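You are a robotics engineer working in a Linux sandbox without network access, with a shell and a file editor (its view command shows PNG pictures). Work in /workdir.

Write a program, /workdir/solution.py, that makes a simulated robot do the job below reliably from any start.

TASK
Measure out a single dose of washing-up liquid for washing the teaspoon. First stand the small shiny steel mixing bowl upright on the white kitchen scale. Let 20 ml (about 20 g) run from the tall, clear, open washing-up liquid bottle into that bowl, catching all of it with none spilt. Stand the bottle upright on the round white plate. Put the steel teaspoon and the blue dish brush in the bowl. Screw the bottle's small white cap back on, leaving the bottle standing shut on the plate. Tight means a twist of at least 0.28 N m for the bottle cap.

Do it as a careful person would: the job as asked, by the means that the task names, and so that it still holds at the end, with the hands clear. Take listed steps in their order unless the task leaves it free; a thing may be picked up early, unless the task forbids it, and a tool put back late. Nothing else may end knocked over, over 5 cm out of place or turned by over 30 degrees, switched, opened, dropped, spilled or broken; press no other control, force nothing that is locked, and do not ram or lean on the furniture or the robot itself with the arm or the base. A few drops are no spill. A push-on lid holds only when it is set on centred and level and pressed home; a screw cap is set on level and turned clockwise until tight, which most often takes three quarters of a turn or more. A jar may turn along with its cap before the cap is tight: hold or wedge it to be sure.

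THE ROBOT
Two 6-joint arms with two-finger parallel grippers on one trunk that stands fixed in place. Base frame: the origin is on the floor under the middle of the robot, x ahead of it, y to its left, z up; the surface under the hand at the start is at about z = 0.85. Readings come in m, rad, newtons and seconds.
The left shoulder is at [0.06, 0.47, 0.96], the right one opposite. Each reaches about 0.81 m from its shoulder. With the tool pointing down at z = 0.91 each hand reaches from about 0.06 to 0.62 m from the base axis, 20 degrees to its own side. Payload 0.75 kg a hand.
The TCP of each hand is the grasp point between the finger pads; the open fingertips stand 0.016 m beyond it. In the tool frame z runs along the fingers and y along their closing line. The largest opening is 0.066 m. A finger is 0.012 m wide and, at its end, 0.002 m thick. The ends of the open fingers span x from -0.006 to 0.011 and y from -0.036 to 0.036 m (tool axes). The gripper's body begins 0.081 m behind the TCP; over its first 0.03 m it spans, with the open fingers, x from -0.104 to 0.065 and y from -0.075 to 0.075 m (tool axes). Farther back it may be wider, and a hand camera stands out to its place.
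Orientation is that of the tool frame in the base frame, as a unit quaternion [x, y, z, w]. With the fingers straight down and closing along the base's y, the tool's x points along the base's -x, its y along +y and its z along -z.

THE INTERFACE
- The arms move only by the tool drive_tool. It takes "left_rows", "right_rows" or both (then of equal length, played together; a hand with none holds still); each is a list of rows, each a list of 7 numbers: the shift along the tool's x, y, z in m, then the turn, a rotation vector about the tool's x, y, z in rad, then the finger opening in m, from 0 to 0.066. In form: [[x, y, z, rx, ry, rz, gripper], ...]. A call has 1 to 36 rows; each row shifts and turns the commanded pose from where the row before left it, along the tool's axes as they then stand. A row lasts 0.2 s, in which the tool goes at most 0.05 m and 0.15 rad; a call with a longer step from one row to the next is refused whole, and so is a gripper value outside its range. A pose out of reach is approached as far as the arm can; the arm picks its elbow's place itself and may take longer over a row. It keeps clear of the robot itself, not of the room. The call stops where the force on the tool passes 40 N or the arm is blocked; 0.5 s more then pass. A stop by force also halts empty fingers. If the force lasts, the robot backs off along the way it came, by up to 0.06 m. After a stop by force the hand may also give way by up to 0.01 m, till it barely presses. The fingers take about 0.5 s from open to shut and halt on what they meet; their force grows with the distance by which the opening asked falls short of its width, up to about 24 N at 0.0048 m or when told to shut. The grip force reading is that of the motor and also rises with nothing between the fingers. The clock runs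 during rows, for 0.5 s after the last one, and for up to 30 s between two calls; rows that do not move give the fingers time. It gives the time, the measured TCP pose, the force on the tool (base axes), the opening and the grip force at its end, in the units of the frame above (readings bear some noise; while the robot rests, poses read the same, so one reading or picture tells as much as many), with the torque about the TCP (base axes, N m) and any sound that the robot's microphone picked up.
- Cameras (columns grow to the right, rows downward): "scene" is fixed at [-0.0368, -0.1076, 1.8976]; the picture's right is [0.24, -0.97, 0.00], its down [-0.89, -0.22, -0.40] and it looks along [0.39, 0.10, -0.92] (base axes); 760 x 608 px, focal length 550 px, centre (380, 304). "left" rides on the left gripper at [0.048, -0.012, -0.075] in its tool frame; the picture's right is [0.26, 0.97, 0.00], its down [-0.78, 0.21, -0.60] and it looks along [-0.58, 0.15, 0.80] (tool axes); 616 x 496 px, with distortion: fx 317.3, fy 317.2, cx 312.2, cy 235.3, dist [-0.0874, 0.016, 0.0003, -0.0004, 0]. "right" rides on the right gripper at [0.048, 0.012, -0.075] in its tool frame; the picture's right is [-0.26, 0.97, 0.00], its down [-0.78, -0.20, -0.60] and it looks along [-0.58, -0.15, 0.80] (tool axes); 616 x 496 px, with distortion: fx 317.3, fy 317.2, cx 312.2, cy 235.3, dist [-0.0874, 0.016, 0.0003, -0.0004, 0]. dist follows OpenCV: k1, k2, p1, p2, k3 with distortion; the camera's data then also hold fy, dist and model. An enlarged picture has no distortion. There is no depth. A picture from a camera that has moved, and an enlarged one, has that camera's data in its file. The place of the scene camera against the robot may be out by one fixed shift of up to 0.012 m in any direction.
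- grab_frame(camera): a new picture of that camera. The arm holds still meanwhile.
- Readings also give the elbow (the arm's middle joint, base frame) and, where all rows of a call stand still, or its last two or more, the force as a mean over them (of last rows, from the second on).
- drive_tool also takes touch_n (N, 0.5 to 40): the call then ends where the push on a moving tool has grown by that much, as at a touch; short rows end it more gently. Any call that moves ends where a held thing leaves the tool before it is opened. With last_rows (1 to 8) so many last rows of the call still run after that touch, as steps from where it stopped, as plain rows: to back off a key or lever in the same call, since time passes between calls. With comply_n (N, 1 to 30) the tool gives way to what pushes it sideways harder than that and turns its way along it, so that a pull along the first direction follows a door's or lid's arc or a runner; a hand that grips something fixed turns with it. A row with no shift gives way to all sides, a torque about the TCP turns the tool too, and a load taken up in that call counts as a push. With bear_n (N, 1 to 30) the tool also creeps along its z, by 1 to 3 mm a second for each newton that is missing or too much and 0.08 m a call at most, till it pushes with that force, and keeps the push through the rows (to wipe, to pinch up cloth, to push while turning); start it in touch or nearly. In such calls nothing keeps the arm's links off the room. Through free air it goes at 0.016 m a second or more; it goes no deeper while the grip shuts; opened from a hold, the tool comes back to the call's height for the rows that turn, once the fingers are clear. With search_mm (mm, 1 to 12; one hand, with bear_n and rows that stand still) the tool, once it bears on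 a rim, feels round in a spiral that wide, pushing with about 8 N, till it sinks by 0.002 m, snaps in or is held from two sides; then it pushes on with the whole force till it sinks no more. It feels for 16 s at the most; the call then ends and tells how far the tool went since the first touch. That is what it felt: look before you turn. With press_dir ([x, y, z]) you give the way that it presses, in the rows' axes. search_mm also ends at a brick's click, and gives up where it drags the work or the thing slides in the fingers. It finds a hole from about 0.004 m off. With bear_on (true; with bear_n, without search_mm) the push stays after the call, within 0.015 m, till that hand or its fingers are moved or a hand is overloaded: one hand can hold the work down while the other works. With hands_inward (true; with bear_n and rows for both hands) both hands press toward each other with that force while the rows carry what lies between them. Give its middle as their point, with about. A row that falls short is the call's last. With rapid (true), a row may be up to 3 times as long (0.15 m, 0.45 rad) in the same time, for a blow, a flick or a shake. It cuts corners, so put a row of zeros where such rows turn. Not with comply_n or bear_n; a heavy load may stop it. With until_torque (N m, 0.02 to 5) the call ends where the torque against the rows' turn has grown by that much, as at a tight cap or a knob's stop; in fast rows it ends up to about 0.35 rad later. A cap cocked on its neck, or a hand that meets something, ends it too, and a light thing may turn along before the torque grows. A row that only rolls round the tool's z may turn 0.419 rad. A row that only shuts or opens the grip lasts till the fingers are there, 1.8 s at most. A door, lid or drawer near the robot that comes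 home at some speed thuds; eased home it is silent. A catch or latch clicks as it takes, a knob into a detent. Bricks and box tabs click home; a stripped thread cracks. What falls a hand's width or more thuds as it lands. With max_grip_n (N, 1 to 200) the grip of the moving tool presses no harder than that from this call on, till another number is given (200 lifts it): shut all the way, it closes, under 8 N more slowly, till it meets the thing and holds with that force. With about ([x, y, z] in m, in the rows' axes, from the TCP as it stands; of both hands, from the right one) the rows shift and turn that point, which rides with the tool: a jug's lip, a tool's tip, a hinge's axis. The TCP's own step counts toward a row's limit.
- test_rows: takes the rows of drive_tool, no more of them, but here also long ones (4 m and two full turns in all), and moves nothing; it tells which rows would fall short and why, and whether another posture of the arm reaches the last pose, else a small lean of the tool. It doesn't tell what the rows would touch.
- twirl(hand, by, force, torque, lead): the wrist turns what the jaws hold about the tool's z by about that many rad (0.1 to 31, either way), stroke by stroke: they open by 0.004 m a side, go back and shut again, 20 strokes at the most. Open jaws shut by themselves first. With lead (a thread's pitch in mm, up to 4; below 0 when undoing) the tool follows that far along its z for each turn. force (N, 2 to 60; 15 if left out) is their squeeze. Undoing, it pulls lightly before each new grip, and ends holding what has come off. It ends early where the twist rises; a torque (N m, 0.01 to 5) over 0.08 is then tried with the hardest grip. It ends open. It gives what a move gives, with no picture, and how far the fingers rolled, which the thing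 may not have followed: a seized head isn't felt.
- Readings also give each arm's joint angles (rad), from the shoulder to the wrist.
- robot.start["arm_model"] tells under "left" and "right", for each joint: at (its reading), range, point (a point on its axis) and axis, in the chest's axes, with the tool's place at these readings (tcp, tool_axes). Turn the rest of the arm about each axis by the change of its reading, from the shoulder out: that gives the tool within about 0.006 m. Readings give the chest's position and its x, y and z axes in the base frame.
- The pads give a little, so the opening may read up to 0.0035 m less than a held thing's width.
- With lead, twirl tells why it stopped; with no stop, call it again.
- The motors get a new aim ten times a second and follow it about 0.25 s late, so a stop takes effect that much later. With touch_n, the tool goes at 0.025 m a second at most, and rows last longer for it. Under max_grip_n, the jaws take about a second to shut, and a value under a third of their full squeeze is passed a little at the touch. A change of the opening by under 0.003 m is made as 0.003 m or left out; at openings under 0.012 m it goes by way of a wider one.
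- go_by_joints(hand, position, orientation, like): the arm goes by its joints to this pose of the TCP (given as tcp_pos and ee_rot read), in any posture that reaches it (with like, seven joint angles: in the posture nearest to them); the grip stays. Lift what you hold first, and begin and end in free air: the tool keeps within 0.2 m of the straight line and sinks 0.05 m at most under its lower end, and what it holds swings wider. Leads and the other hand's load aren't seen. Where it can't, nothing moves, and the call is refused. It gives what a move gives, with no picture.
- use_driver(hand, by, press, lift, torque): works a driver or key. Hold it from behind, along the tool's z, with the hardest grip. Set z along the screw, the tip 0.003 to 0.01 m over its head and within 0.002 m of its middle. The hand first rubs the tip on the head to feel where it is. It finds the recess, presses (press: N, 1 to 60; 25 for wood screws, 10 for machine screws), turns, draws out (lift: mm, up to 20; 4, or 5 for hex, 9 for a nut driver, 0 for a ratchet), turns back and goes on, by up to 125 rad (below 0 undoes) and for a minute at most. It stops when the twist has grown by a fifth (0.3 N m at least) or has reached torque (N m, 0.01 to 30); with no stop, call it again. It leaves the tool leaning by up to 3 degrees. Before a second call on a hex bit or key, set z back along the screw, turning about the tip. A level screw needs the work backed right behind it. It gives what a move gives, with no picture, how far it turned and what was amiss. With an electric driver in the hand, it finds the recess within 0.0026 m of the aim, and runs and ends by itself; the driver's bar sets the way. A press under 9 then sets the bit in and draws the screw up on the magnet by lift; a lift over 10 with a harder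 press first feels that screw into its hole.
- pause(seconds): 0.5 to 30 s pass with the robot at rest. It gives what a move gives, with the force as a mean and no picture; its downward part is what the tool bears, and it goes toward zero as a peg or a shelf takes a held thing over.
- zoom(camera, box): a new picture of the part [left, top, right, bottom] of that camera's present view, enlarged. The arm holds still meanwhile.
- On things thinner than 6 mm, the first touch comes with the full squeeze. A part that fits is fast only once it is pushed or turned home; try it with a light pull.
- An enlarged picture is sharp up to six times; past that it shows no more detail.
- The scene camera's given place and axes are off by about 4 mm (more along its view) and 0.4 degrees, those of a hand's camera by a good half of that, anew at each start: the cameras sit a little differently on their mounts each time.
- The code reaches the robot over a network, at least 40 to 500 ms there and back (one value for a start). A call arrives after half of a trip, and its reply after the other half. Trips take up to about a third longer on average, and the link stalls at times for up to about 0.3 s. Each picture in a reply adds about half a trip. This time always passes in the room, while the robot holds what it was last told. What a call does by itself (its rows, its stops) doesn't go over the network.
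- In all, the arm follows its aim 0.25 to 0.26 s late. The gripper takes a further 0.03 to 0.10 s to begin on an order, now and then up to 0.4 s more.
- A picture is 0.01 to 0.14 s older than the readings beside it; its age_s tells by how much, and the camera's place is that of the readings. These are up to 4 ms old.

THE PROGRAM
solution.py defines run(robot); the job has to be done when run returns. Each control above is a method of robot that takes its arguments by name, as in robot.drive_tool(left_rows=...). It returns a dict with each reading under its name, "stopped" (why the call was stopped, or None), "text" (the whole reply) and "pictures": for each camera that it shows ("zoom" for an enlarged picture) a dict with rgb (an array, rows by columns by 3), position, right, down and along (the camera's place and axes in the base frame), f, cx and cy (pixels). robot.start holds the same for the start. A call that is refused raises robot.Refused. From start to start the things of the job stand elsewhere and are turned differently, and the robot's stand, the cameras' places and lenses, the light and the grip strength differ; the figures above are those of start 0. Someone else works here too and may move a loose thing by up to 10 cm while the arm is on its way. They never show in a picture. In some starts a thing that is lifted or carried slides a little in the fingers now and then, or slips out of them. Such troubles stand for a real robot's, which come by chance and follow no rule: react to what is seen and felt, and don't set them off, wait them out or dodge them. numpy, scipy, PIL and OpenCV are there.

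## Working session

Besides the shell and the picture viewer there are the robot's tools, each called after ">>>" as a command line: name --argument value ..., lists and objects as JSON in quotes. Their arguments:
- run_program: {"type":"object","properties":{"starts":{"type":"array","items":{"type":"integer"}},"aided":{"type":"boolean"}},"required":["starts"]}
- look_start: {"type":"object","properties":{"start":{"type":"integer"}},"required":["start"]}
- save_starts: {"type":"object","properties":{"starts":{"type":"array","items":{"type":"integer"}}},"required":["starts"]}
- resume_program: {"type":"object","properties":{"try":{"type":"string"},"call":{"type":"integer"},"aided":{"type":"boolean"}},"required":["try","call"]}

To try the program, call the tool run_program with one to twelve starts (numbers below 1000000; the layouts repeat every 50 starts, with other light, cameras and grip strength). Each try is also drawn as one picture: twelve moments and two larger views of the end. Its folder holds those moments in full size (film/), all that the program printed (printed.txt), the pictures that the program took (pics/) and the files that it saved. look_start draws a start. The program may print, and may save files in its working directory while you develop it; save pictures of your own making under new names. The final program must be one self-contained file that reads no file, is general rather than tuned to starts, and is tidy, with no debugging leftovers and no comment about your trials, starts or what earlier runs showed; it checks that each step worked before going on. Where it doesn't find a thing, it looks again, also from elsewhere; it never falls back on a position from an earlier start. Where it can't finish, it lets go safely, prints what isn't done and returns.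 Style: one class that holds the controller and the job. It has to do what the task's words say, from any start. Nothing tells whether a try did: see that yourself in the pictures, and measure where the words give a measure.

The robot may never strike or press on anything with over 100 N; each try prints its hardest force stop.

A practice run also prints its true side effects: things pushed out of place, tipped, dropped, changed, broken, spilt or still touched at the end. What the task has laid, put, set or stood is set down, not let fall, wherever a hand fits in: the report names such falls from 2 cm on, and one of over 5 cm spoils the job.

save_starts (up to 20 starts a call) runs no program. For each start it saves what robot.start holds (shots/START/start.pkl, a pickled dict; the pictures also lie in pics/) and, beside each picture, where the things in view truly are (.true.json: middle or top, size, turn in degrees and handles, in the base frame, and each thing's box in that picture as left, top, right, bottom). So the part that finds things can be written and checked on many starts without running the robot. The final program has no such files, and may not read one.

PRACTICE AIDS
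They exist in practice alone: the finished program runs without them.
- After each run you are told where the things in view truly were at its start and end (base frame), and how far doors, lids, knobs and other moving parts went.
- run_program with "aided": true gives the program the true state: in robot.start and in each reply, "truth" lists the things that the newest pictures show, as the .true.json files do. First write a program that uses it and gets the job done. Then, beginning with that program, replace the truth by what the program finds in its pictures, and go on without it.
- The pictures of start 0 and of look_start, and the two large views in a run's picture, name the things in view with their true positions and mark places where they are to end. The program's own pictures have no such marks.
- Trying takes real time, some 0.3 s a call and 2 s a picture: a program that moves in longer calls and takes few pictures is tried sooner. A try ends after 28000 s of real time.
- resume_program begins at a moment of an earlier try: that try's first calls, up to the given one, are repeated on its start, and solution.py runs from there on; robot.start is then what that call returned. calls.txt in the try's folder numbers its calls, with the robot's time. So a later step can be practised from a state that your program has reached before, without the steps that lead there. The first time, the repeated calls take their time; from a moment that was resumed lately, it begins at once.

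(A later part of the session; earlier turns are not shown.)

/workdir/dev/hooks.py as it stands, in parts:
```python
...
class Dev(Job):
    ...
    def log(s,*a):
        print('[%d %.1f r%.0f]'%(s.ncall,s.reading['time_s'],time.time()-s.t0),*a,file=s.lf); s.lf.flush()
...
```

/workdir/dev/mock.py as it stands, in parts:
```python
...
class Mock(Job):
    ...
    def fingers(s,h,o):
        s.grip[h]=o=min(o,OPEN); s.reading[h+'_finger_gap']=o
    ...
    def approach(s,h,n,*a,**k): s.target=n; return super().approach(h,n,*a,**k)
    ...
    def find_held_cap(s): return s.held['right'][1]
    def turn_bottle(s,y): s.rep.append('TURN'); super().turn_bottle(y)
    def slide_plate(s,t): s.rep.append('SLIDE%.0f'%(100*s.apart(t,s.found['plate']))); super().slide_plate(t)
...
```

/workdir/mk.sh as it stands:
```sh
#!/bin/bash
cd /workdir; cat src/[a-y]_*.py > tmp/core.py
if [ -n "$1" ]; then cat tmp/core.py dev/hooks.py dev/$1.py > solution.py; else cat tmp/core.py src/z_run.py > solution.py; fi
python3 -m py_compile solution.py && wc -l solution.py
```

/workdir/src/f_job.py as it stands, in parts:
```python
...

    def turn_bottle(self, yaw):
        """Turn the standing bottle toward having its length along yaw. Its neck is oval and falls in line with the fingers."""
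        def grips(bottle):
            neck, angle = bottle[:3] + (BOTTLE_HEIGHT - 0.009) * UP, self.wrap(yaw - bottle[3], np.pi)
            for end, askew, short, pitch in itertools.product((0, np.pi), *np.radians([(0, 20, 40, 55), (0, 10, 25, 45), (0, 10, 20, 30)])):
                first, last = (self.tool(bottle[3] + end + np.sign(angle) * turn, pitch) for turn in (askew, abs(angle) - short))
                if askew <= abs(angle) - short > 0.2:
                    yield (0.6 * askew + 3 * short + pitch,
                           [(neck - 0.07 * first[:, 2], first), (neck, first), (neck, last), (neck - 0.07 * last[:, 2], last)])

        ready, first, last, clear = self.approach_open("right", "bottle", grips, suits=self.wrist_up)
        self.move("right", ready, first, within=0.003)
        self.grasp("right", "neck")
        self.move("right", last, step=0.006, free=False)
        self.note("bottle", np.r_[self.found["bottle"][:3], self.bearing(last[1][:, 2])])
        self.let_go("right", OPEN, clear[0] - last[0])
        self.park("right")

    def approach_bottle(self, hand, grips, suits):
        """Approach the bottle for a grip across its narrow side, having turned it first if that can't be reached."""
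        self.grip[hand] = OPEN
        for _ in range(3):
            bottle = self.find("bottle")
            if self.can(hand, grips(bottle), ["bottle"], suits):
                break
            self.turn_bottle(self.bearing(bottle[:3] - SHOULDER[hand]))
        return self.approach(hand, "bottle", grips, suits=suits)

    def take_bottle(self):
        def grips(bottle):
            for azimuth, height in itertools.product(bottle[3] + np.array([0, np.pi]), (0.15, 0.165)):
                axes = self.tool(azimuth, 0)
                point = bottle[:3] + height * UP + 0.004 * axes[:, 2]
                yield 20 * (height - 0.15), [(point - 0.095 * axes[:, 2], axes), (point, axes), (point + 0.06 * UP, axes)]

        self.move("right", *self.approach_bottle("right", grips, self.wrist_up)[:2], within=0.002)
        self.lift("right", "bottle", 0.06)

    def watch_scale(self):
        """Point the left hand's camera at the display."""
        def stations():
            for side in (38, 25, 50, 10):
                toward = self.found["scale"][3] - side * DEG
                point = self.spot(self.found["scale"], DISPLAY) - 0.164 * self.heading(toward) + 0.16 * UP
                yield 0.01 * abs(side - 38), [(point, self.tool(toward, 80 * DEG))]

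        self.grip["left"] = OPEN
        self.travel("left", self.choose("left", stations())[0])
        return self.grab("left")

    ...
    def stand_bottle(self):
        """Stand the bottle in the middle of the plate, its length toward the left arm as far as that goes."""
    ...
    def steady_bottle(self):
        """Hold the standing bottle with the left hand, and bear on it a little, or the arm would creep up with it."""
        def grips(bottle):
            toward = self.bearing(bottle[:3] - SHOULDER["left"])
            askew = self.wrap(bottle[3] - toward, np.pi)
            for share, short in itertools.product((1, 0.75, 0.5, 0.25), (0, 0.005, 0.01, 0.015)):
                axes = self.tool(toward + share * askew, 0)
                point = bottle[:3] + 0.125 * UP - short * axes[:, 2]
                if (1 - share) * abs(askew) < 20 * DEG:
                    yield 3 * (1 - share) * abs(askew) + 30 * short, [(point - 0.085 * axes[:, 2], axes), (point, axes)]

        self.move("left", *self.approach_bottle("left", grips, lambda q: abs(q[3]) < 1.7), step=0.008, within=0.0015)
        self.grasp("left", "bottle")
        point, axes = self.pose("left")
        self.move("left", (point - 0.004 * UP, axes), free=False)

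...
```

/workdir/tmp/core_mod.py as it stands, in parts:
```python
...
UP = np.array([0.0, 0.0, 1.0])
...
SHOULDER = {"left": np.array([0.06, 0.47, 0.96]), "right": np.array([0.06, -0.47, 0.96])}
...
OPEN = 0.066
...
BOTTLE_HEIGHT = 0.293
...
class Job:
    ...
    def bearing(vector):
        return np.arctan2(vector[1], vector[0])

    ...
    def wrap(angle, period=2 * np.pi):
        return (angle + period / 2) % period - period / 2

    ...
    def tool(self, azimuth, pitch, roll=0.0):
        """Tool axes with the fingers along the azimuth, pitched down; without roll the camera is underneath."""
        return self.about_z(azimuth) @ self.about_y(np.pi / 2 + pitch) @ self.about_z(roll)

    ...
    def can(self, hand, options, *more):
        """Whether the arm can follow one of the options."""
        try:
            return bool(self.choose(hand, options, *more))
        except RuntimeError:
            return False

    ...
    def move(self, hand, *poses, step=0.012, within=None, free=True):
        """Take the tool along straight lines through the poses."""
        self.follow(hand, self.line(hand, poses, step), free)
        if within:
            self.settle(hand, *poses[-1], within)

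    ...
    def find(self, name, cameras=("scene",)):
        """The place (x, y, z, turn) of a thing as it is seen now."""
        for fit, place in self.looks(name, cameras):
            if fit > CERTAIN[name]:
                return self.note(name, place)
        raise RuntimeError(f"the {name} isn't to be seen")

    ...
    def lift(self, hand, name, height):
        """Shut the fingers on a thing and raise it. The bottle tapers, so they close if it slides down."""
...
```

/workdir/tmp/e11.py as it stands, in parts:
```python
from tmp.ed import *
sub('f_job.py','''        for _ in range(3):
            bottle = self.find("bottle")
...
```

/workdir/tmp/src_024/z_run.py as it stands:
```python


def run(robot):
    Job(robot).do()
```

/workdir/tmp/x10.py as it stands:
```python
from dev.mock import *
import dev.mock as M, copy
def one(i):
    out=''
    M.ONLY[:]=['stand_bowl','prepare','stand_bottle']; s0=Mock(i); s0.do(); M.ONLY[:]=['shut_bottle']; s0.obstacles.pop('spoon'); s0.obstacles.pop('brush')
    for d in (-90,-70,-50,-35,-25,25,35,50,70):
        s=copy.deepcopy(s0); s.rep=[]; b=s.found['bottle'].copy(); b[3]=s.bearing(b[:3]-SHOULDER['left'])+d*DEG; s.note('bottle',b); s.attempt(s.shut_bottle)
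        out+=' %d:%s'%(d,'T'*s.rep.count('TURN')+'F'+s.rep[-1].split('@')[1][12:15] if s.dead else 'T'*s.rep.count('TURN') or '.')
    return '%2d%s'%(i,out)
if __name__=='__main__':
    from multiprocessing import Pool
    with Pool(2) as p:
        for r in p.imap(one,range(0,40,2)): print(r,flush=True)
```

```bash
cd /workdir && cat > tmp/e12.py <<'EOF'
from tmp.ed import *
cut('f_job.py','    def approach_bottle(self, hand, grips, suits):','    def watch_scale(self):','''    def take_bottle(self):
        """Take the bottle across its narrow side, having turned it first if that can't be reached."""
        def grips(bottle):
            for azimuth, height in itertools.product(bottle[3] + np.array([0, np.pi]), (0.15, 0.165)):
                axes = self.tool(azimuth, 0)
                point = bottle[:3] + height * UP + 0.004 * axes[:, 2]
                yield 20 * (height - 0.15), [(point - 0.095 * axes[:, 2], axes), (point, axes), (point + 0.06 * UP, axes)]

        self.grip["right"] = OPEN
        for _ in range(3):
            if self.can("right", grips(self.find("bottle")), ["bottle"], self.wrist_up):
                break
            self.turn_bottle()
        self.move("right", *self.approach("right", "bottle", grips, suits=self.wrist_up)[:2], within=0.002)
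        self.lift("right", "bottle", 0.06)

''')
sub('f_job.py','''    def turn_bottle(self, yaw):
        """Turn the standing bottle toward having its length along yaw. Its neck is oval and falls in line with the fingers."""
        def grips(bottle):
            neck, angle = bottle[:3] + (BOTTLE_HEIGHT - 0.009) * UP, self.wrap(yaw - bottle[3], np.pi)
''','''    def turn_bottle(self):
        """Turn the standing bottle's length toward the right arm. Its neck is oval and falls in line with the fingers."""
        def grips(bottle):
            neck = bottle[:3] + (BOTTLE_HEIGHT - 0.009) * UP
            angle = self.wrap(self.bearing(neck - SHOULDER["right"]) - bottle[3], np.pi)
''')
sub('f_job.py','''        self.move("left", *self.approach_bottle("left", grips, lambda q: abs(q[3]) < 1.7), step=0.008, within=0.0015)
''','''        def firm(q):
            return abs(q[3]) < 1.7

        self.grip["left"] = OPEN
        if not self.can("left", grips(self.find("bottle")), ["bottle"], firm):
            self.take_bottle()
            self.stand_bottle()
        self.move("left", *self.approach("left", "bottle", grips, suits=firm), step=0.008, within=0.0015)
''')
EOF
./py tmp/e12.py; sed -i "s/def turn_bottle(s,y): s.rep.append('TURN'); super().turn_bottle(y)/def turn_bottle(s): s.rep.append('TURN'); super().turn_bottle()/" dev/mock.py; timeout 500 ./py tmp/x10.py | cut -c1-120
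```

```text
 0 -90:TTFste -70:TFste -50:. -35:. -25:. 25:. 35:. 50:. 70:.
 2 -90:. -70:. -50:. -35:. -25:. 25:. 35:. 50:. 70:.
 4 -90:. -70:. -50:. -35:. -25:. 25:. 35:. 50:. 70:.
 6 -90:. -70:. -50:. -35:. -25:. 25:. 35:. 50:. 70:.
 8 -90:. -70:TFste -50:. -35:. -25:. 25:. 35:. 50:. 70:.
10 -90:. -70:TFste -50:. -35:. -25:. 25:. 35:. 50:. 70:.
12 -90:. -70:. -50:. -35:. -25:. 25:. 35:. 50:. 70:.
14 -90:. -70:. -50:. -35:. -25:. 25:. 35:. 50:. 70:.
16 -90:. -70:. -50:. -35:. -25:. 25:. 35:. 50:. 70:.
18 -90:TTFste -70:TFste -50:. -35:. -25:. 25:. 35:. 50:. 70:.
20 -90:. -70:TFste -50:. -35:. -25:. 25:. 35:. 50:. 70:.
22 -90:. -70:. -50:. -35:. -25:. 25:. 35:. 50:. 70:.
24 -90:. -70:TFste -50:. -35:. -25:. 25:. 35:. 50:. 70:.
26 -90:. -70:. -50:. -35:. -25:. 25:. 35:. 50:. 70:.
28 -90:. -70:. -50:. -35:. -25:. 25:. 35:. 50:. 70:.
30 -90:. -70:. -50:. -35:. -25:. 25:. 35:. 50:. 70:.
32 -90:TTFste -70:TFste -50:. -35:. -25:. 25:. 35:. 50:. 70:.
34 -90:. -70:. -50:. -35:. -25:. 25:. 35:. 50:. 70:.
36 -90:TTFste -70:TFste -50:. -35:. -25:. 25:. 35:. 50:. 70:.
38 -90:TTFste -70:TFste -50:. -35:. -25:. 25:. 35:. 50:. 70:.
```

```bash
cd /workdir && for d in runs/02[0-4]_*; do grep -A22 "MISHAP" $d/log.txt | awk -v d=${d#runs/} '/MISHAP/{s=$5} /^RuntimeError/{print d, s, substr($0,15,70)}' | grep -i "held\|slid" | head -3; done; for d in runs/02[1-4]_*; do awk -v d=${d#runs/} '/STEP/{s=$6} /SEARCH/{if(s!="survey" && !seen[$5]++) print d,s,$5}' $d/log.txt; done | tr '\n' ';'
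```

```text
021_start13 put_spoon_in the left arm was stopped in row 4 (left hand): the held thing left the
021_start28 shut_bottle the cap isn't held
021_start32 put_spoon_in the left arm was stopped in row 6 (left hand): the held thing left the
022_start24 stand_bottle the neck isn't held
023_start15 dose the bottle has slid in the fingers
023_start15 put_brush_in the left arm was stopped in row 6 (left hand): the held thing left the
023_start2 put_brush_in the left arm was stopped in row 5 (left hand): the held thing left the
023_start21 put_spoon_in the spoon isn't held
023_start21 put_spoon_in the left arm was stopped in row 6 (left hand): the held thing left the
023_start24 put_spoon_in the spoon isn't held
023_start36 put_spoon_in the left arm was stopped in row 6 (left hand): the held thing left the
024_start21 put_spoon_in the left arm was stopped in row 4 (left hand): the held thing left the
024_start31 put_brush_in the left arm was stopped in row 6 (left hand): the held thing left the
021_start1 stand_bowl bowl;021_start18 prepare plate;021_start18 put_spoon_in spoon;021_start19 put_brush_in bowl;021_start25 stand_bowl bowl;021_start28 shut_bottle cap;021_start67 put_brush_in bowl;021_start8 put_spoon_in spoon;022_start24 prepare plate;022_start24 stand_bottle bottle;022_start24 put_spoon_in spoon;022_start68 put_spoon_in spoon;023_start21 put_spoon_in spoon;023_start24 put_spoon_in spoon;023_start9 stand_bowl bowl;024_start21 stand_bowl bowl;024_start27 prepare plate;024_start29 prepare plate;024_start31 prepare plate;
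```

```bash
cd /workdir && grep -n "shut_bottle" runs/021_start28/log.txt | head -3; sed -n '/STEP shut_bottle/,$p' runs/021_start28/log.txt | grep -v "^  File\|^    \|\^\^\|drive 1 " | head -32 | cut -c1-210; echo; for k in 021_start13 021_start32 023_start36 024_start21 023_start2 023_start15 024_start31; do grep -B2 -A1 "held thing left" runs/$k/log.txt | grep "fingers\|drive " | head -3 | cut -c1-190; echo; done
```

```text
249:[276 415.6 r1291] ==== STEP shut_bottle
317:[343 487.1 r1460] MISHAP shut_bottle Traceback (most recent call last):
321:  File "solution.py", line 1560, in shut_bottle
[276 415.6 r1291] ==== STEP shut_bottle
[277 415.6 r1292] LOCATE plate scene fit 0.80 OK [ 0.3841 -0.2441  0.85   -0.    ] moved 0.0 off [-4.9  1.9]  v277_scene.pkl 1.6s
[278 415.6 r1294] LOCATE bottle scene fit 0.62 OK [ 0.3835 -0.2409  0.856  -1.0648] moved 0.2 off [-5.5  2.1] -2.0 v278_scene.pkl 1.8s
[279 415.6 r1296] LOCATE plate scene fit 0.81 OK [ 0.3841 -0.2441  0.85   -0.    ] moved 0.0 off [-4.9  1.9]  v279_scene.pkl 1.6s
[279 415.6 r1296]   choose cost 0.00 best 0.00 7 q [ 0.27  0.59  1.15 -0.    1.4  -0.  ] room 0.013 0.0s
[280 415.6 r1297] LOCATE bottle scene fit 0.60 OK [ 0.3835 -0.2413  0.856  -1.0648] moved 0.5 off [-5.5  1.7] -2.0 v280_scene.pkl 1.6s
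[280 415.6 r1297]   choose cost 0.30 best 0.00 16 q [ 1.19  0.7   1.46  0.22 -0.61 -0.18] room 0.007 0.0s
[281 424.4 r1308]   drive 36 l p [ 0.3392 -0.156   0.9713] err [ 1.8  2.2 -9.7] [ 1.7 -0.7 -0.3] q [ 1.19  0.72  1.47  0.21 -0.61 -0.19] F [0.8, -2.7, 5.4] T [0.28, 0.17, -0.09] gap 0.0657 0
[282 424.4 r1309] LOCATE bottle scene fit 0.59 OK [ 0.3835 -0.2413  0.856  -1.0648] moved 0.0 off [-5.5  1.7] -2.0 v282_scene.pkl 1.6s
[283 427.8 r1314]   drive 13 l p [ 0.3697 -0.2364  0.9795] err [-8.9 -3.9 -1.5] [ 0.5 -0.2 -1. ] q [ 1.18  1.01  0.86  0.34 -0.31 -0.34] F [-11.5, 22.4, 2.9] T [-0.32, -0.2, 0.14] gap 0.0657 0
[292 435.3 r1328]   fingers 0 l p [ 0.3783 -0.2331  0.9819]  q [ 1.17  1.01  0.86  0.35 -0.32 -0.34] F [6.1, -13.6, -0.1] T [0.37, 0.25, -0.13] gap 0.0413 29
[293 435.3 r1329] LOCATE bottle scene fit 0.60 OK [ 0.3796 -0.2435  0.856  -0.9898] moved 4.4 off [-7.4  0.5] 3.3 v293_scene.pkl 1.6s
[293 435.3 r1329]   choose cost 0.00 best 0.00 7 q [ 0.27  0.59  1.15 -0.    1.4  -0.  ] room 0.013 0.0s
[294 440.0 r1339]   drive 19 r p [ 0.5533 -0.3367  0.9277] err [-1.  -1.2  1.7] [-0.   0.3 -0. ] q [ 0.26  0.59  1.15  0.    1.41 -0.  ] F [-20.6, -4.9, -1.3] T [-0.1, 0.49, 0.04] gap 0.0660 0
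[296 441.1 r1342] LOCATE cap right fit 0.77 OK [ 0.5542 -0.3355  0.85   -0.3343] moved 0.0 off [-4.8  2.5]  v296_right.pkl 0.0s
[297 443.0 r1347]   drive 6 r p [ 0.5551 -0.3357  0.8722] err [ 0.9 -0.2  1.2] [-0.1 -0.3  0.1] q [ 0.27  0.64  1.25 -0.    1.25 -0.  ] F [4.8, 1.0, 6.2] T [-0.03, 0.41, 0.0] gap 0.0660 0
[306 450.7 r1363]   fingers 0 r p [ 0.5528 -0.3329  0.8718]  q [ 0.27  0.65  1.24 -0.    1.27  0.01] F [-13.4, -3.2, 0.7] T [-0.09, 0.01, 0.06] gap 0.0314 30
[307 452.3 r1369]   drive 5 r p [ 0.5523 -0.3333  0.9238] err [-1.7 -0.5  3.2] [-0.1  0.   0. ] q [ 0.27  0.59  1.16 -0.    1.4   0.01] F [-2.3, -1.0, -8.6] T [0.02, -0.45, 0.04] gap 0.0314 29
[307 452.3 r1369]   choose cost 0.00 best 0.00 1 q [ 0.63  0.11  0.99 -0.    2.04 -2.83] room 0.050 0.0s
[308 459.0 r1385]   drive 30 r p [ 0.3489 -0.2552  1.1868] err [-1.3  1.2 -0.8] [-0.4  0.  -0.5] q [ 0.64  0.11  0.99 -0.01  2.04 -2.82] F [2.2, 0.5, 6.6] T [0.1, -0.05, 0.0] gap 0.0314 29
[310 460.1 r1389] HELDCAP [0.0006 0.     0.0185] planned [ 0.0005 -0.0027  0.0206] off [-5.7  2.1]  v310_right.pkl
[315 463.3 r1400]   drive 2 r p [ 0.3443 -0.2443  1.1845] err [-1.2 -1.6 -1. ] [-0.4 -0.  -0.1] q [ 0.67  0.12  0.99 -0.01  2.04 -2.79] F [-13.3, -11.2, -16.6] T [0.13, -0.31, 0.0] gap 0.0314 28
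[318 464.4 r1404] MOUTH rough [ 0.3783 -0.2443  1.149 ] standing [ 0.3835 -0.2413  0.856  -1.0648] found [ 0.3778 -0.2406  1.149 ] off [-7.2  3.4]  v318_right.pkl
[318 464.4 r1404]    TRUTH [('bottle', [[0.385, -0.244, 1.015], -60.0, 1], True), ('cap', [[0.35, -0.246, 1.184], 69.0, 0], True)]
[319 466.0 r1409]   drive 4 r p [ 0.3727 -0.2384  1.1826] err [-4.5  2.3  1.1] [-0.2  0.2  0.6] q [ 0.64  0.23  0.84 -0.    2.08 -2.84] F [-20.5, -12.3, -17.4] T [0.14, -0.34, -0.07] gap 0.0314 29
[320 467.0 r1411]   drive 2 r p [ 0.3737 -0.2411  1.1772] err [-3.5 -0.3  3.7] [ 0.3 -0.   0.4] q [ 0.63  0.21  0.89  0.    2.04 -2.84] F [14.5, 13.2, 18.0] T [-0.3, 0.44, -0.02] gap 0.0314 29
[334 478.0 r1440] REGRIP
[336 480.8 r1447] SOUND heard: thud, thud, thud
[336 480.8 r1447]   fingers 0.0474 r p [ 0.3733 -0.2417  1.1468]  q [ 0.62  0.15  1.09  0.01  1.9  -2.84] F [-3.7, -2.4, -3.0] T [0.14, -0.1, 0.0] gap 0.0472 0
[337 481.6 r1448] SOUND heard: thud, thud, thud
[343 487.1 r1460]   fingers 0 r p [ 0.3737 -0.2417  1.1539]  q [ 0.63  0.16  1.04 -0.    1.93 -2.84] F [2.9, 2.7, 1.5] T [-0.02, 0.2, 0.03] gap 0.0000 23
[343 487.1 r1460] MISHAP shut_bottle Traceback (most recent call last):

[244 389.6 r1361]   drive 6 l p [0.4226 0.0153 0.9256] err [-0.9  0.7 -4. ] [0.6 0.6 0.3] q [ 0.78  0.81  0.8   0.34  1.44 -1.58] F [-1.1, 0.5, -9.2] T [-0.25, -0.14, 0.05] gap 0.0075 26
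[245 391.9 r1366]   drive 15 l p [0.4769 0.0312 1.0116] err [-142.3 -182.3   21.8] [  7.1   3.8 -23.3] q [ 0.69  0.67  0.82  0.4   1.3  -1.65] F [0.8, -1.0, 0.7] T [0.06, 0.23, -0.11] gap 0.

[245 390.0 r1364]   drive 1 l p [0.2801 0.0162 0.8665] err [ 1.1 -0.6  6.2] [-0.  -0.6 -0.3] q [ 1.11  0.37  1.85  0.05  0.4  -0.1 ] F [1.4, -0.7, 15.1] T [0.58, 0.41, -0.18] gap 0.0252 0
[246 391.4 r1366]   fingers 0 l p [0.2778 0.0143 0.8664]  q [ 1.12  0.37  1.85  0.05  0.39 -0.1 ] F [0.7, 0.2, 12.2] T [0.41, 0.36, 0.04] gap 0.0073 33
[247 393.8 r1371]   drive 6 l p [0.2776 0.018  0.9235] err [-2.4  1.8 -3. ] [0.8 0.2 0. ] q [ 1.12  0.27  1.78  0.03  0.58 -0.08] F [-3.5, 6.1, -2.1] T [-0.34, -0.13, -0.01] gap 0.0000 25

[235 337.0 r962]   drive 1 l p [ 0.3041 -0.0981  0.8716] err [ 0.2 -1.   6.3] [-0.3 -0.2 -0. ] q [ 1.01  0.88  0.91  0.55  1.14 -1.64] F [-3.3, 8.4, 7.6] T [0.0, -0.2, 0.13] gap 0.0253 1
[236 338.2 r963]   fingers 0 l p [ 0.304  -0.0989  0.8702]  q [ 1.01  0.88  0.91  0.55  1.13 -1.64] F [6.7, -7.1, 8.6] T [0.35, 0.1, -0.22] gap 0.0068 33
[237 340.5 r969]   drive 6 l p [ 0.3028 -0.0961  0.9243] err [-1.3  2.  -7.4] [ 1.3  0.2 -0. ] q [ 1.02  0.85  0.79  0.5   1.29 -1.54] F [-6.7, 9.7, -2.7] T [-0.22, -0.16, 0.17] gap 0.0000 2

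[263 399.4 r1245]   fingers 0 l p [ 0.3347 -0.0484  0.8666]  q [ 0.98  0.82  0.98  0.34  1.2  -1.21] F [4.3, -5.7, 0.3] T [-0.2, -0.3, 0.17] gap 0.0074 33
[264 401.3 r1248]   drive 6 l p [ 0.3337 -0.0477  0.9211] err [-1.5  0.4 -5.7] [-0.8 -0.2  0. ] q [ 0.98  0.76  0.91  0.33  1.31 -1.18] F [-0.7, 0.0, -0.2] T [-0.03, -0.11, 0.07] gap 0.0000 

[290 458.6 r1261]   drive 1 l p [0.3446 0.3466 0.8774] err [-0.7 -0.6  2.6] [ 0.1  0.1 -0.4] q [ 0.59  0.15  2.07 -0.32  1.14  2.33] F [1.6, -1.6, 5.9] T [0.22, 0.2, 0.04] gap 0.0448 0
[291 459.8 r1263]   fingers 0 l p [0.3443 0.3469 0.8765]  q [ 0.6   0.15  2.07 -0.32  1.13  2.34] F [2.8, -2.8, 8.9] T [0.09, 0.29, 0.13] gap 0.0205 26
[292 462.1 r1265]   drive 6 l p [0.3437 0.3457 0.9266] err [ -0.9  -0.9 -10.8] [-0.3 -0.1 -0.3] q [ 0.6   0.06  2.   -0.3   1.29  2.27] F [-4.3, 2.4, -3.2] T [-0.17, -0.25, -0.16] gap 0.0000

[300 552.4 r1218]   drive 1 l p [0.3491 0.3348 0.875 ] err [-2.1  0.2  0.2] [0.3 0.2 0.4] q [ 0.23  0.04  2.23  0.45  0.86 -1.69] F [-1.3, 1.4, 7.2] T [0.05, 0.14, -0.07] gap 0.0449 0
[301 553.9 r1219]   fingers 0 l p [0.349  0.3338 0.875 ]  q [ 0.23  0.04  2.23  0.46  0.86 -1.7 ] F [0.4, 0.8, 5.3] T [-0.06, 0.12, -0.04] gap 0.0206 31
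[302 556.5 r1222]   drive 6 l p [0.3468 0.3342 0.9288] err [-2.3 -0.6 -6.2] [-0.2  0.1  0.3] q [ 0.23 -0.07  2.15  0.4   1.04 -1.59] F [2.9, -0.6, 1.7] T [0.12, 0.27, -0.11] gap 0.0000 24

[273 438.7 r1397]   drive 1 l p [0.3669 0.3873 0.8746] err [ 0.2 -0.1 -0.2] [-0.1 -0.1 -0.2] q [ 0.46  0.16  2.08 -0.35  1.09  2.22] F [2.2, -2.1, 7.4] T [0.12, 0.28, 0.13] gap 0.0449 0
[274 440.0 r1399]   fingers 0 l p [0.3665 0.3875 0.8741]  q [ 0.46  0.16  2.08 -0.35  1.09  2.22] F [-1.8, -0.6, 5.0] T [-0.02, -0.04, -0.05] gap 0.0200 33
[275 442.3 r1404]   drive 6 l p [0.3659 0.3884 0.9366] err [-1.1  1.1  2.1] [ 0.3 -0.3  0.2] q [ 0.46  0.04  1.99 -0.33  1.28  2.16] F [2.5, -2.1, 0.8] T [0.23, 0.22, 0.07] gap 0.0000 25
```

```bash
cd /workdir && timeout 280 ./py dev/mock.py > tmp/mock_b.txt; grep -c FAIL tmp/mock_b.txt; wc -l tmp/mock_b.txt; ./mk.sh x8 && cp -r src tmp/src_025 && cat > tmp/sum.sh <<'EOF'
#!/bin/bash
# summary of a batch
for d in runs/$1_start*; do echo -n "${d#runs/}: W "; grep "WEIGH" $d/log.txt | awk '{printf "%s ",$5}' | tail -c 44; echo -n " T "; grep ROLL $d/log.txt | tail -4 | awk '{printf "%s ",$9}'; grep -h "^Not\|^Nothing" $d/printed.txt | tr '\n' ' '; grep -h SOUND $d/log.txt | awk '{printf "%s%s ",$1,$6}'; echo; done
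EOF
chmod +x tmp/sum.sh
```

```text
0
40 tmp/mock_b.txt
1734 solution.py
```

>>> run_program --starts '[35,37,38,39,68,56,73,87,88,67,53,81]' --aided true

```text
start 35: the program ran to its end; ended at 760 s after 393 calls; force stops 0; side effects: none; picture: runs/025_start35/film.png
truly, at the start (base frame, m): steel mixing bowl middle [0.46, 0.33, 0.9], turned -90.0 degrees; kitchen scale pan top [0.518, 0.12, 0.868], turned -90.0 degrees; washing-up liquid bottle middle [0.497, -0.043, 0.997], turned -17.0 degrees; side plate middle [0.333, -0.292, 0.86], turned -2.0 degrees; teaspoon middle [0.366, -0.047, 0.857], turned 126.0 degrees; dish brush middle [0.283, 0.278, 0.87], turned 101.0 degrees; wire brush middle [0.545, 0.469, 0.87], turned -86.0 degrees; faceted glass middle [0.57, -0.56, 0.895], turned -90.0 degrees; faceted glass middle [0.58, -0.68, 0.895], turned -90.0 degrees
truly, at the end (base frame, m): steel mixing bowl middle [0.519, 0.121, 0.918], turned -89.0 degrees; kitchen scale pan top [0.518, 0.12, 0.868], turned -90.0 degrees; washing-up liquid bottle middle [0.37, -0.255, 1.003], turned 109.0 degrees; side plate middle [0.369, -0.253, 0.86], turned -16.0 degrees; teaspoon middle [0.518, 0.114, 0.901], turned -178.0 degrees; dish brush middle [0.547, 0.077, 0.952], turned 119.0 degrees; bottle cap middle [0.37, -0.255, 1.152], turned 150.0 degrees
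truly, parts that move: kitchen scale tare button slides from 0 (shut) to 2 (open) mm: -0 at the start, -0 to -0 on the way, -0 at the end; left hot plate heat dial turns from 210 (shut) to 0 (open) degrees: 210 at the start, 210 to 210 on the way, 210 at the end; right hot plate heat dial turns from 210 (shut) to 0 (open) degrees: 210 at the start, 210 to 210 on the way, 210 at the end; timer dial turns from 0 (shut) to 355 (open) degrees: 0 at the start, 0 to 0 on the way, 0 at the end
g 288 173 search:plate/scene

start 37: the program ran to its end; ended at 639 s after 433 calls; force stops 0; side effects: none; picture: runs/025_start37/film.png
truly, at the start (base frame, m): steel mixing bowl middle [0.46, 0.28, 0.9], turned -90.0 degrees; kitchen scale pan top [0.518, 0.07, 0.868], turned -90.0 degrees; washing-up liquid bottle middle [0.516, -0.115, 0.997], turned -104.0 degrees; side plate middle [0.344, -0.376, 0.86], turned -28.0 degrees; teaspoon middle [0.299, 0.03, 0.857], turned -31.0 degrees; dish brush middle [0.289, 0.235, 0.87], turned -102.0 degrees; wire brush middle [0.545, 0.419, 0.87], turned -86.0 degrees; faceted glass middle [0.57, -0.61, 0.895], turned -90.0 degrees; bottle cap middle [0.52, -0.23, 0.872], turned -90.0 degrees; rusty scourer middle [0.58, 0.62, 0.86], turned -90.0 degrees
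truly, at the end (base frame, m): steel mixing bowl middle [0.515, 0.065, 0.918], turned -93.0 degrees; washing-up liquid bottle middle [0.344, -0.376, 1.003], turned -79.0 degrees; side plate middle [0.343, -0.374, 0.86], turned -29.0 degrees; teaspoon middle [0.503, 0.07, 0.899], turned -30.0 degrees; dish brush middle [0.565, 0.079, 0.953], turned -155.0 degrees; bottle cap middle [0.344, -0.376, 1.152], turned -179.0 degrees
truly, parts that move: kitchen scale tare button slides from 0 (shut) to 2 (open) mm: -0 at the start, -0 to -0 on the way, -0 at the end; spray bottle trigger turns from 0 (shut) to 20 (open) degrees: -0 at the start, -0 to -0 on the way, -0 at the end; left hot plate heat dial turns from 210 (shut) to 0 (open) degrees: 210 at the start, 210 to 210 on the way, 210 at the end; right hot plate heat dial turns from 210 (shut) to 0 (open) degrees: 210 at the start, 210 to 210 on the way, 210 at the end; timer dial turns from 0 (shut) to 355 (open) degrees: 0 at the start, 0 to 0 on the way, 0 at the end
g 288 173 dose@128:the bottle has slid in the fingers

start 38: the program ran to its end; ended at 650 s after 400 calls; force stops 0; side effects: none; picture: runs/025_start38/film.png
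truly, at the start (base frame, m): steel mixing bowl middle [0.51, 0.28, 0.9], turned -90.0 degrees; kitchen scale pan top [0.568, 0.07, 0.868], turned -90.0 degrees; washing-up liquid bottle middle [0.584, -0.162, 0.997], turned 16.0 degrees; side plate middle [0.383, -0.32, 0.86], turned 88.0 degrees; teaspoon middle [0.349, 0.004, 0.857], turned -103.0 degrees; dish brush middle [0.35, 0.23, 0.87], turned -90.0 degrees; wire brush middle [0.595, 0.419, 0.87], turned -86.0 degrees; faceted glass middle [0.62, -0.61, 0.895], turned -90.0 degrees
truly, at the end (base frame, m): steel mixing bowl middle [0.564, 0.062, 0.918], turned -94.0 degrees; washing-up liquid bottle middle [0.38, -0.319, 1.003], turned 109.0 degrees; side plate middle [0.383, -0.319, 0.86], turned 88.0 degrees; teaspoon middle [0.578, 0.076, 0.899], turned -118.0 degrees; dish brush middle [0.613, 0.042, 0.953], turned 168.0 degrees; bottle cap middle [0.38, -0.319, 1.152], turned 166.0 degrees
truly, parts that move: kitchen scale tare button slides from 0 (shut) to 2 (open) mm: -0 at the start, -0 to -0 on the way, -0 at the end; left hot plate heat dial turns from 210 (shut) to 0 (open) degrees: 210 at the start, 210 to 210 on the way, 210 at the end; right hot plate heat dial turns from 210 (shut) to 0 (open) degrees: 210 at the start, 210 to 210 on the way, 210 at the end; timer dial turns from 0 (shut) to 355 (open) degrees: 0 at the start, 0 to 0 on the way, 0 at the end; spray bottle trigger turns from 0 (shut) to 20 (open) degrees: -0 at the start, -0 to -0 on the way, -0 at the end
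g 288 173

start 39: the program ran to its end; ended at 614 s after 397 calls; force stops 0; side effects: none; picture: runs/025_start39/film.png
truly, at the start (base frame, m): steel mixing bowl middle [0.56, 0.33, 0.9], turned -90.0 degrees; kitchen scale pan top [0.618, 0.12, 0.868], turned -90.0 degrees; washing-up liquid bottle middle [0.448, -0.097, 0.997], turned 114.0 degrees; side plate middle [0.43, -0.295, 0.86], turned -75.0 degrees; teaspoon middle [0.359, 0.014, 0.857], turned 81.0 degrees; dish brush middle [0.4, 0.28, 0.87], turned -90.0 degrees
truly, at the end (base frame, m): steel mixing bowl middle [0.617, 0.124, 0.918], turned -88.0 degrees; kitchen scale pan top [0.618, 0.12, 0.868], turned -90.0 degrees; washing-up liquid bottle middle [0.429, -0.296, 1.003], turned -63.0 degrees; side plate middle [0.429, -0.294, 0.86], turned -78.0 degrees; teaspoon middle [0.631, 0.108, 0.899], turned 105.0 degrees; dish brush middle [0.67, 0.128, 0.953], turned 179.0 degrees; bottle cap middle [0.429, -0.296, 1.152], turned 172.0 degrees
truly, parts that move: kitchen scale tare button slides from 0 (shut) to 2 (open) mm: -0 at the start, -0 to -0 on the way, -0 at the end; left hot plate heat dial turns from 210 (shut) to 0 (open) degrees: 210 at the start, 210 to 210 on the way, 210 at the end; right hot plate heat dial turns from 210 (shut) to 0 (open) degrees: 210 at the start, 210 to 210 on the way, 210 at the end; timer dial turns from 0 (shut) to 355 (open) degrees: 0 at the start, 0 to 0 on the way, 0 at the end
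g 287 173 search:bowl/scene

start 68: the program ran to its end; ended at 604 s after 408 calls; force stops 0; side effects: teaspoon was let fall 4 cm into its place; picture: runs/025_start68/film.png
truly, at the start (base frame, m): steel mixing bowl middle [0.51, 0.23, 0.9], turned -90.0 degrees; kitchen scale pan top [0.568, 0.02, 0.868], turned -90.0 degrees; washing-up liquid bottle middle [0.557, -0.192, 0.997], turned 83.0 degrees; side plate middle [0.422, -0.459, 0.86], turned 72.0 degrees; teaspoon middle [0.347, -0.107, 0.857], turned 134.0 degrees; dish brush middle [0.35, 0.18, 0.87], turned -90.0 degrees; wire brush middle [0.595, 0.369, 0.87], turned -86.0 degrees; bottle cap middle [0.57, -0.28, 0.872], turned -90.0 degrees
truly, at the end (base frame, m): steel mixing bowl middle [0.571, 0.008, 0.918], turned -98.0 degrees; washing-up liquid bottle middle [0.414, -0.452, 1.003], turned -64.0 degrees; side plate middle [0.42, -0.454, 0.86], turned 62.0 degrees; teaspoon middle [0.586, -0.006, 0.899], turned 112.0 degrees; dish brush middle [0.622, 0.02, 0.952], turned -172.0 degrees; bottle cap middle [0.414, -0.452, 1.152], turned 166.0 degrees
truly, parts that move: kitchen scale tare button slides from 0 (shut) to 2 (open) mm: -0 at the start, -0 to -0 on the way, -0 at the end; left hot plate heat dial turns from 210 (shut) to 0 (open) degrees: 210 at the start, 210 to 210 on the way, 210 at the end; right hot plate heat dial turns from 210 (shut) to 0 (open) degrees: 210 at the start, 210 to 210 on the way, 210 at the end; timer dial turns from 0 (shut) to 355 (open) degrees: 0 at the start, 0 to 0 on the way, 0 at the end; spray bottle trigger turns from 0 (shut) to 20 (open) degrees: -0 at the start, -0 to -0 on the way, -0 at the end
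g 288 173 search:bowl/scene stop@348 spiral

start 56: the program ran to its end; ended at 628 s after 418 calls; force stops 0; side effects: none; picture: runs/025_start56/film.png
truly, at the start (base frame, m): steel mixing bowl middle [0.51, 0.33, 0.9], turned -90.0 degrees; kitchen scale pan top [0.568, 0.12, 0.868], turned -90.0 degrees; washing-up liquid bottle middle [0.43, -0.027, 0.997], turned -25.0 degrees; side plate middle [0.382, -0.205, 0.86], turned 164.0 degrees; teaspoon middle [0.347, 0.07, 0.857], turned -164.0 degrees; dish brush middle [0.359, 0.415, 0.87], turned -93.0 degrees; wire brush middle [0.595, 0.469, 0.87], turned -86.0 degrees; faceted glass middle [0.62, -0.56, 0.895], turned -90.0 degrees
truly, at the end (base frame, m): steel mixing bowl middle [0.57, 0.121, 0.918], turned -71.0 degrees; kitchen scale pan top [0.568, 0.12, 0.868], turned -90.0 degrees; washing-up liquid bottle middle [0.368, -0.206, 1.003], turned 117.0 degrees; side plate middle [0.368, -0.211, 0.86], turned 167.0 degrees; teaspoon middle [0.585, 0.108, 0.899], turned 151.0 degrees; dish brush middle [0.62, 0.134, 0.954], turned -176.0 degrees
truly, parts that move: kitchen scale tare button slides from 0 (shut) to 2 (open) mm: -0 at the start, -0 to -0 on the way, -0 at the end; right hot plate heat dial turns from 210 (shut) to 0 (open) degrees: 210 at the start, 210 to 210 on the way, 210 at the end; kettle switch turns from 0 (shut) to 14 (open) degrees: 0 at the start, 0 to 0 on the way, 0 at the end; left hot plate heat dial turns from 210 (shut) to 0 (open) degrees: 210 at the start, 210 to 210 on the way, 210 at the end; timer dial turns from 0 (shut) to 355 (open) degrees: 0 at the start, 0 to 0 on the way, 0 at the end
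g 288 173 search:bowl/scene stand_bowl@89:the bowl isn't on the scale

start 73: the program ran to its end; ended at 613 s after 425 calls; force stops 0; side effects: none; picture: runs/025_start73/film.png
truly, at the start (base frame, m): steel mixing bowl middle [0.51, 0.38, 0.9], turned -90.0 degrees; kitchen scale pan top [0.568, 0.17, 0.868], turned -90.0 degrees; washing-up liquid bottle middle [0.529, -0.047, 0.997], turned -98.0 degrees; side plate middle [0.395, -0.211, 0.86], turned -92.0 degrees; teaspoon middle [0.341, -0.016, 0.857], turned 2.0 degrees; dish brush middle [0.35, 0.33, 0.87], turned -90.0 degrees; wire brush middle [0.595, 0.519, 0.87], turned -86.0 degrees; faceted glass middle [0.62, -0.51, 0.895], turned -90.0 degrees
truly, at the end (base frame, m): steel mixing bowl middle [0.573, 0.182, 0.918], turned -84.0 degrees; washing-up liquid bottle middle [0.399, -0.214, 1.003], turned 115.0 degrees; side plate middle [0.4, -0.213, 0.86], turned -85.0 degrees; teaspoon middle [0.561, 0.186, 0.899], turned -7.0 degrees; dish brush middle [0.614, 0.214, 0.952], turned -140.0 degrees
truly, parts that move: kitchen scale tare button slides from 0 (shut) to 2 (open) mm: -0 at the start, -0 to -0 on the way, -0 at the end; left hot plate heat dial turns from 210 (shut) to 0 (open) degrees: 210 at the start, 210 to 210 on the way, 210 at the end; spray bottle trigger turns from 0 (shut) to 20 (open) degrees: -0 at the start, -0 to -0 on the way, -0 at the end; right hot plate heat dial turns from 210 (shut) to 0 (open) degrees: 210 at the start, 210 to 210 on the way, 210 at the end; kettle switch turns from 0 (shut) to 14 (open) degrees: 0 at the start, 0 to 0 on the way, 0 at the end; timer dial turns from 0 (shut) to 355 (open) degrees: 0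 at the start, 0 to 0 on the way, 0 at the end
g 288 173 search:plate/scene

start 87: the program ran to its end; ended at 662 s after 387 calls; force stops 0; side effects: none; picture: runs/025_start87/film.png
truly, at the start (base frame, m): steel mixing bowl middle [0.46, 0.28, 0.9], turned -90.0 degrees; kitchen scale pan top [0.518, 0.07, 0.868], turned -90.0 degrees; washing-up liquid bottle middle [0.516, -0.115, 0.997], turned -104.0 degrees; side plate middle [0.344, -0.376, 0.86], turned -28.0 degrees; teaspoon middle [0.299, 0.03, 0.857], turned -31.0 degrees; dish brush middle [0.289, 0.235, 0.87], turned -102.0 degrees; wire brush middle [0.545, 0.419, 0.87], turned -86.0 degrees; faceted glass middle [0.57, -0.61, 0.895], turned -90.0 degrees; bottle cap middle [0.52, -0.23, 0.872], turned -90.0 degrees; rusty scourer middle [0.58, 0.62, 0.86], turned -90.0 degrees
truly, at the end (base frame, m): steel mixing bowl middle [0.512, 0.063, 0.918], turned -94.0 degrees; kitchen scale pan top [0.518, 0.07, 0.868], turned -90.0 degrees; washing-up liquid bottle middle [0.338, -0.359, 1.003], turned -79.0 degrees; side plate middle [0.345, -0.372, 0.86], turned -28.0 degrees; teaspoon middle [0.502, 0.074, 0.9], turned -4.0 degrees; dish brush middle [0.563, 0.076, 0.952], turned -160.0 degrees; bottle cap middle [0.338, -0.359, 1.152], turned -174.0 degrees
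truly, parts that move: kitchen scale tare button slides from 0 (shut) to 2 (open) mm: -0 at the start, -0 to -0 on the way, -0 at the end; left hot plate heat dial turns from 210 (shut) to 0 (open) degrees: 210 at the start, 210 to 210 on the way, 210 at the end; right hot plate heat dial turns from 210 (shut) to 0 (open) degrees: 210 at the start, 210 to 210 on the way, 210 at the end; timer dial turns from 0 (shut) to 355 (open) degrees: 0 at the start, 0 to 0 on the way, 0 at the end; spray bottle trigger turns from 0 (shut) to 20 (open) degrees: -0 at the start, -0 to -0 on the way, -0 at the end
g 287 173 stop@325 spiral

start 88: the program ran to its end; ended at 619 s after 424 calls; force stops 0; side effects: none; picture: runs/025_start88/film.png
truly, at the start (base frame, m): steel mixing bowl middle [0.51, 0.28, 0.9], turned -90.0 degrees; kitchen scale pan top [0.568, 0.07, 0.868], turned -90.0 degrees; washing-up liquid bottle middle [0.584, -0.162, 0.997], turned 16.0 degrees; side plate middle [0.383, -0.32, 0.86], turned 88.0 degrees; teaspoon middle [0.349, 0.004, 0.857], turned -103.0 degrees; dish brush middle [0.35, 0.23, 0.87], turned -90.0 degrees; wire brush middle [0.595, 0.419, 0.87], turned -86.0 degrees; faceted glass middle [0.62, -0.61, 0.895], turned -90.0 degrees
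truly, at the end (base frame, m): steel mixing bowl middle [0.566, 0.064, 0.918], turned -93.0 degrees; washing-up liquid bottle middle [0.377, -0.324, 1.003], turned 102.0 degrees; side plate middle [0.382, -0.321, 0.86], turned 85.0 degrees; teaspoon middle [0.586, 0.074, 0.899], turned -125.0 degrees; dish brush middle [0.617, 0.051, 0.952], turned 159.0 degrees; bottle cap middle [0.377, -0.324, 1.152], turned 172.0 degrees
truly, parts that move: kitchen scale tare button slides from 0 (shut) to 2 (open) mm: -0 at the start, -0 to -0 on the way, -0 at the end; left hot plate heat dial turns from 210 (shut) to 0 (open) degrees: 210 at the start, 210 to 210 on the way, 210 at the end; right hot plate heat dial turns from 210 (shut) to 0 (open) degrees: 210 at the start, 210 to 210 on the way, 210 at the end; timer dial turns from 0 (shut) to 355 (open) degrees: 0 at the start, 0 to 0 on the way, 0 at the end; spray bottle trigger turns from 0 (shut) to 20 (open) degrees: -0 at the start, -0 to -0 on the way, -0 at the end
g 287 173 stop@269 put_brush_in@269:the left arm was stopped in row 6 (left hand): the

start 67: the program ran to its end; ended at 682 s after 426 calls; force stops 0; side effects: none; picture: runs/025_start67/film.png
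truly, at the start (base frame, m): steel mixing bowl middle [0.46, 0.23, 0.9], turned -90.0 degrees; kitchen scale pan top [0.518, 0.02, 0.868], turned -90.0 degrees; washing-up liquid bottle middle [0.441, -0.155, 0.997], turned -166.0 degrees; side plate middle [0.366, -0.319, 0.86], turned -173.0 degrees; teaspoon middle [0.318, -0.029, 0.857], turned -118.0 degrees; dish brush middle [0.293, 0.227, 0.87], turned 78.0 degrees; wire brush middle [0.545, 0.369, 0.87], turned -86.0 degrees; bottle cap middle [0.52, -0.28, 0.872], turned -90.0 degrees; rusty scourer middle [0.58, 0.57, 0.86], turned -90.0 degrees; faceted glass middle [0.57, -0.66, 0.895], turned -90.0 degrees; steel scourer middle [0.57, 0.66, 0.866], turned -90.0 degrees
truly, at the end (base frame, m): steel mixing bowl middle [0.524, 0.028, 0.918], turned -89.0 degrees; washing-up liquid bottle middle [0.362, -0.321, 1.003], turned -75.0 degrees; side plate middle [0.365, -0.315, 0.86], turned -174.0 degrees; teaspoon middle [0.539, 0.04, 0.899], turned -129.0 degrees; dish brush middle [0.556, -0.023, 0.955], turned 142.0 degrees; bottle cap middle [0.362, -0.321, 1.152], turned -177.0 degrees
truly, parts that move: kitchen scale tare button slides from 0 (shut) to 2 (open) mm: -0 at the start, -0 to -0 on the way, -0 at the end; left hot plate heat dial turns from 210 (shut) to 0 (open) degrees: 210 at the start, 210 to 210 on the way, 210 at the end; right hot plate heat dial turns from 210 (shut) to 0 (open) degrees: 210 at the start, 210 to 210 on the way, 210 at the end; timer dial turns from 0 (shut) to 355 (open) degrees: 0 at the start, 0 to 0 on the way, 0 at the end; spray bottle trigger turns from 0 (shut) to 20 (open) degrees: -0 at the start, -0 to -0 on the way, -0 at the end
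g 287 173 search:brush/scene search:brush/scene

start 53: the program ran to its end; ended at 730 s after 385 calls; force stops 0; side effects: none; picture: runs/025_start53/film.png
truly, at the start (base frame, m): steel mixing bowl middle [0.51, 0.28, 0.9], turned -90.0 degrees; kitchen scale pan top [0.568, 0.07, 0.868], turned -90.0 degrees; washing-up liquid bottle middle [0.477, -0.082, 0.997], turned -17.0 degrees; side plate middle [0.389, -0.347, 0.86], turned 33.0 degrees; teaspoon middle [0.348, -0.08, 0.857], turned 149.0 degrees; dish brush middle [0.35, 0.23, 0.87], turned -90.0 degrees; wire brush middle [0.595, 0.419, 0.87], turned -86.0 degrees; faceted glass middle [0.62, -0.61, 0.895], turned -90.0 degrees
truly, at the end (base frame, m): steel mixing bowl middle [0.568, 0.065, 0.918], turned -93.0 degrees; kitchen scale pan top [0.568, 0.07, 0.868], turned -90.0 degrees; washing-up liquid bottle middle [0.388, -0.347, 1.003], turned 115.0 degrees; side plate middle [0.391, -0.343, 0.86], turned 32.0 degrees; teaspoon middle [0.584, 0.056, 0.898], turned 148.0 degrees; dish brush middle [0.616, 0.043, 0.953], turned 170.0 degrees; bottle cap middle [0.388, -0.347, 1.152], turned 177.0 degrees
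truly, parts that move: kitchen scale tare button slides from 0 (shut) to 2 (open) mm: -0 at the start, -0 to -0 on the way, -0 at the end; left hot plate heat dial turns from 210 (shut) to 0 (open) degrees: 210 at the start, 210 to 210 on the way, 210 at the end; right hot plate heat dial turns from 210 (shut) to 0 (open) degrees: 210 at the start, 210 to 210 on the way, 210 at the end; timer dial turns from 0 (shut) to 355 (open) degrees: 0 at the start, 0 to 0 on the way, 0 at the end
g 288 173

start 81: the program ran to its end; ended at 722 s after 418 calls; force stops 0; side effects: none; picture: runs/025_start81/film.png
truly, at the start (base frame, m): steel mixing bowl middle [0.51, 0.33, 0.9], turned -90.0 degrees; kitchen scale pan top [0.568, 0.12, 0.868], turned -90.0 degrees; washing-up liquid bottle middle [0.608, -0.044, 0.997], turned 37.0 degrees; side plate middle [0.399, -0.171, 0.86], turned 16.0 degrees; teaspoon middle [0.345, 0.079, 0.857], turned 153.0 degrees; dish brush middle [0.368, 0.37, 0.87], turned -90.0 degrees; wire brush middle [0.595, 0.469, 0.87], turned -86.0 degrees; faceted glass middle [0.62, -0.56, 0.895], turned -90.0 degrees
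truly, at the end (base frame, m): steel mixing bowl middle [0.568, 0.127, 0.918], turned -86.0 degrees; kitchen scale pan top [0.568, 0.12, 0.868], turned -90.0 degrees; washing-up liquid bottle middle [0.419, -0.115, 1.003], turned 118.0 degrees; side plate middle [0.42, -0.112, 0.86], turned 24.0 degrees; teaspoon middle [0.587, 0.125, 0.899], turned -170.0 degrees; dish brush middle [0.598, 0.082, 0.953], turned 114.0 degrees
truly, parts that move: kitchen scale tare button slides from 0 (shut) to 2 (open) mm: -0 at the start, -0 to -0 on the way, -0 at the end; spray bottle trigger turns from 0 (shut) to 20 (open) degrees: -0 at the start, -0 to -0 on the way, -0 at the end; right hot plate heat dial turns from 210 (shut) to 0 (open) degrees: 210 at the start, 210 to 210 on the way, 210 at the end; left hot plate heat dial turns from 210 (shut) to 0 (open) degrees: 210 at the start, 210 to 210 on the way, 210 at the end; timer dial turns from 0 (shut) to 355 (open) degrees: 0 at the start, 0 to 0 on the way, 0 at the end
g 287 173 search:plate/scene search:spoon/scene search:spoon/scene stop@355 spiral
```

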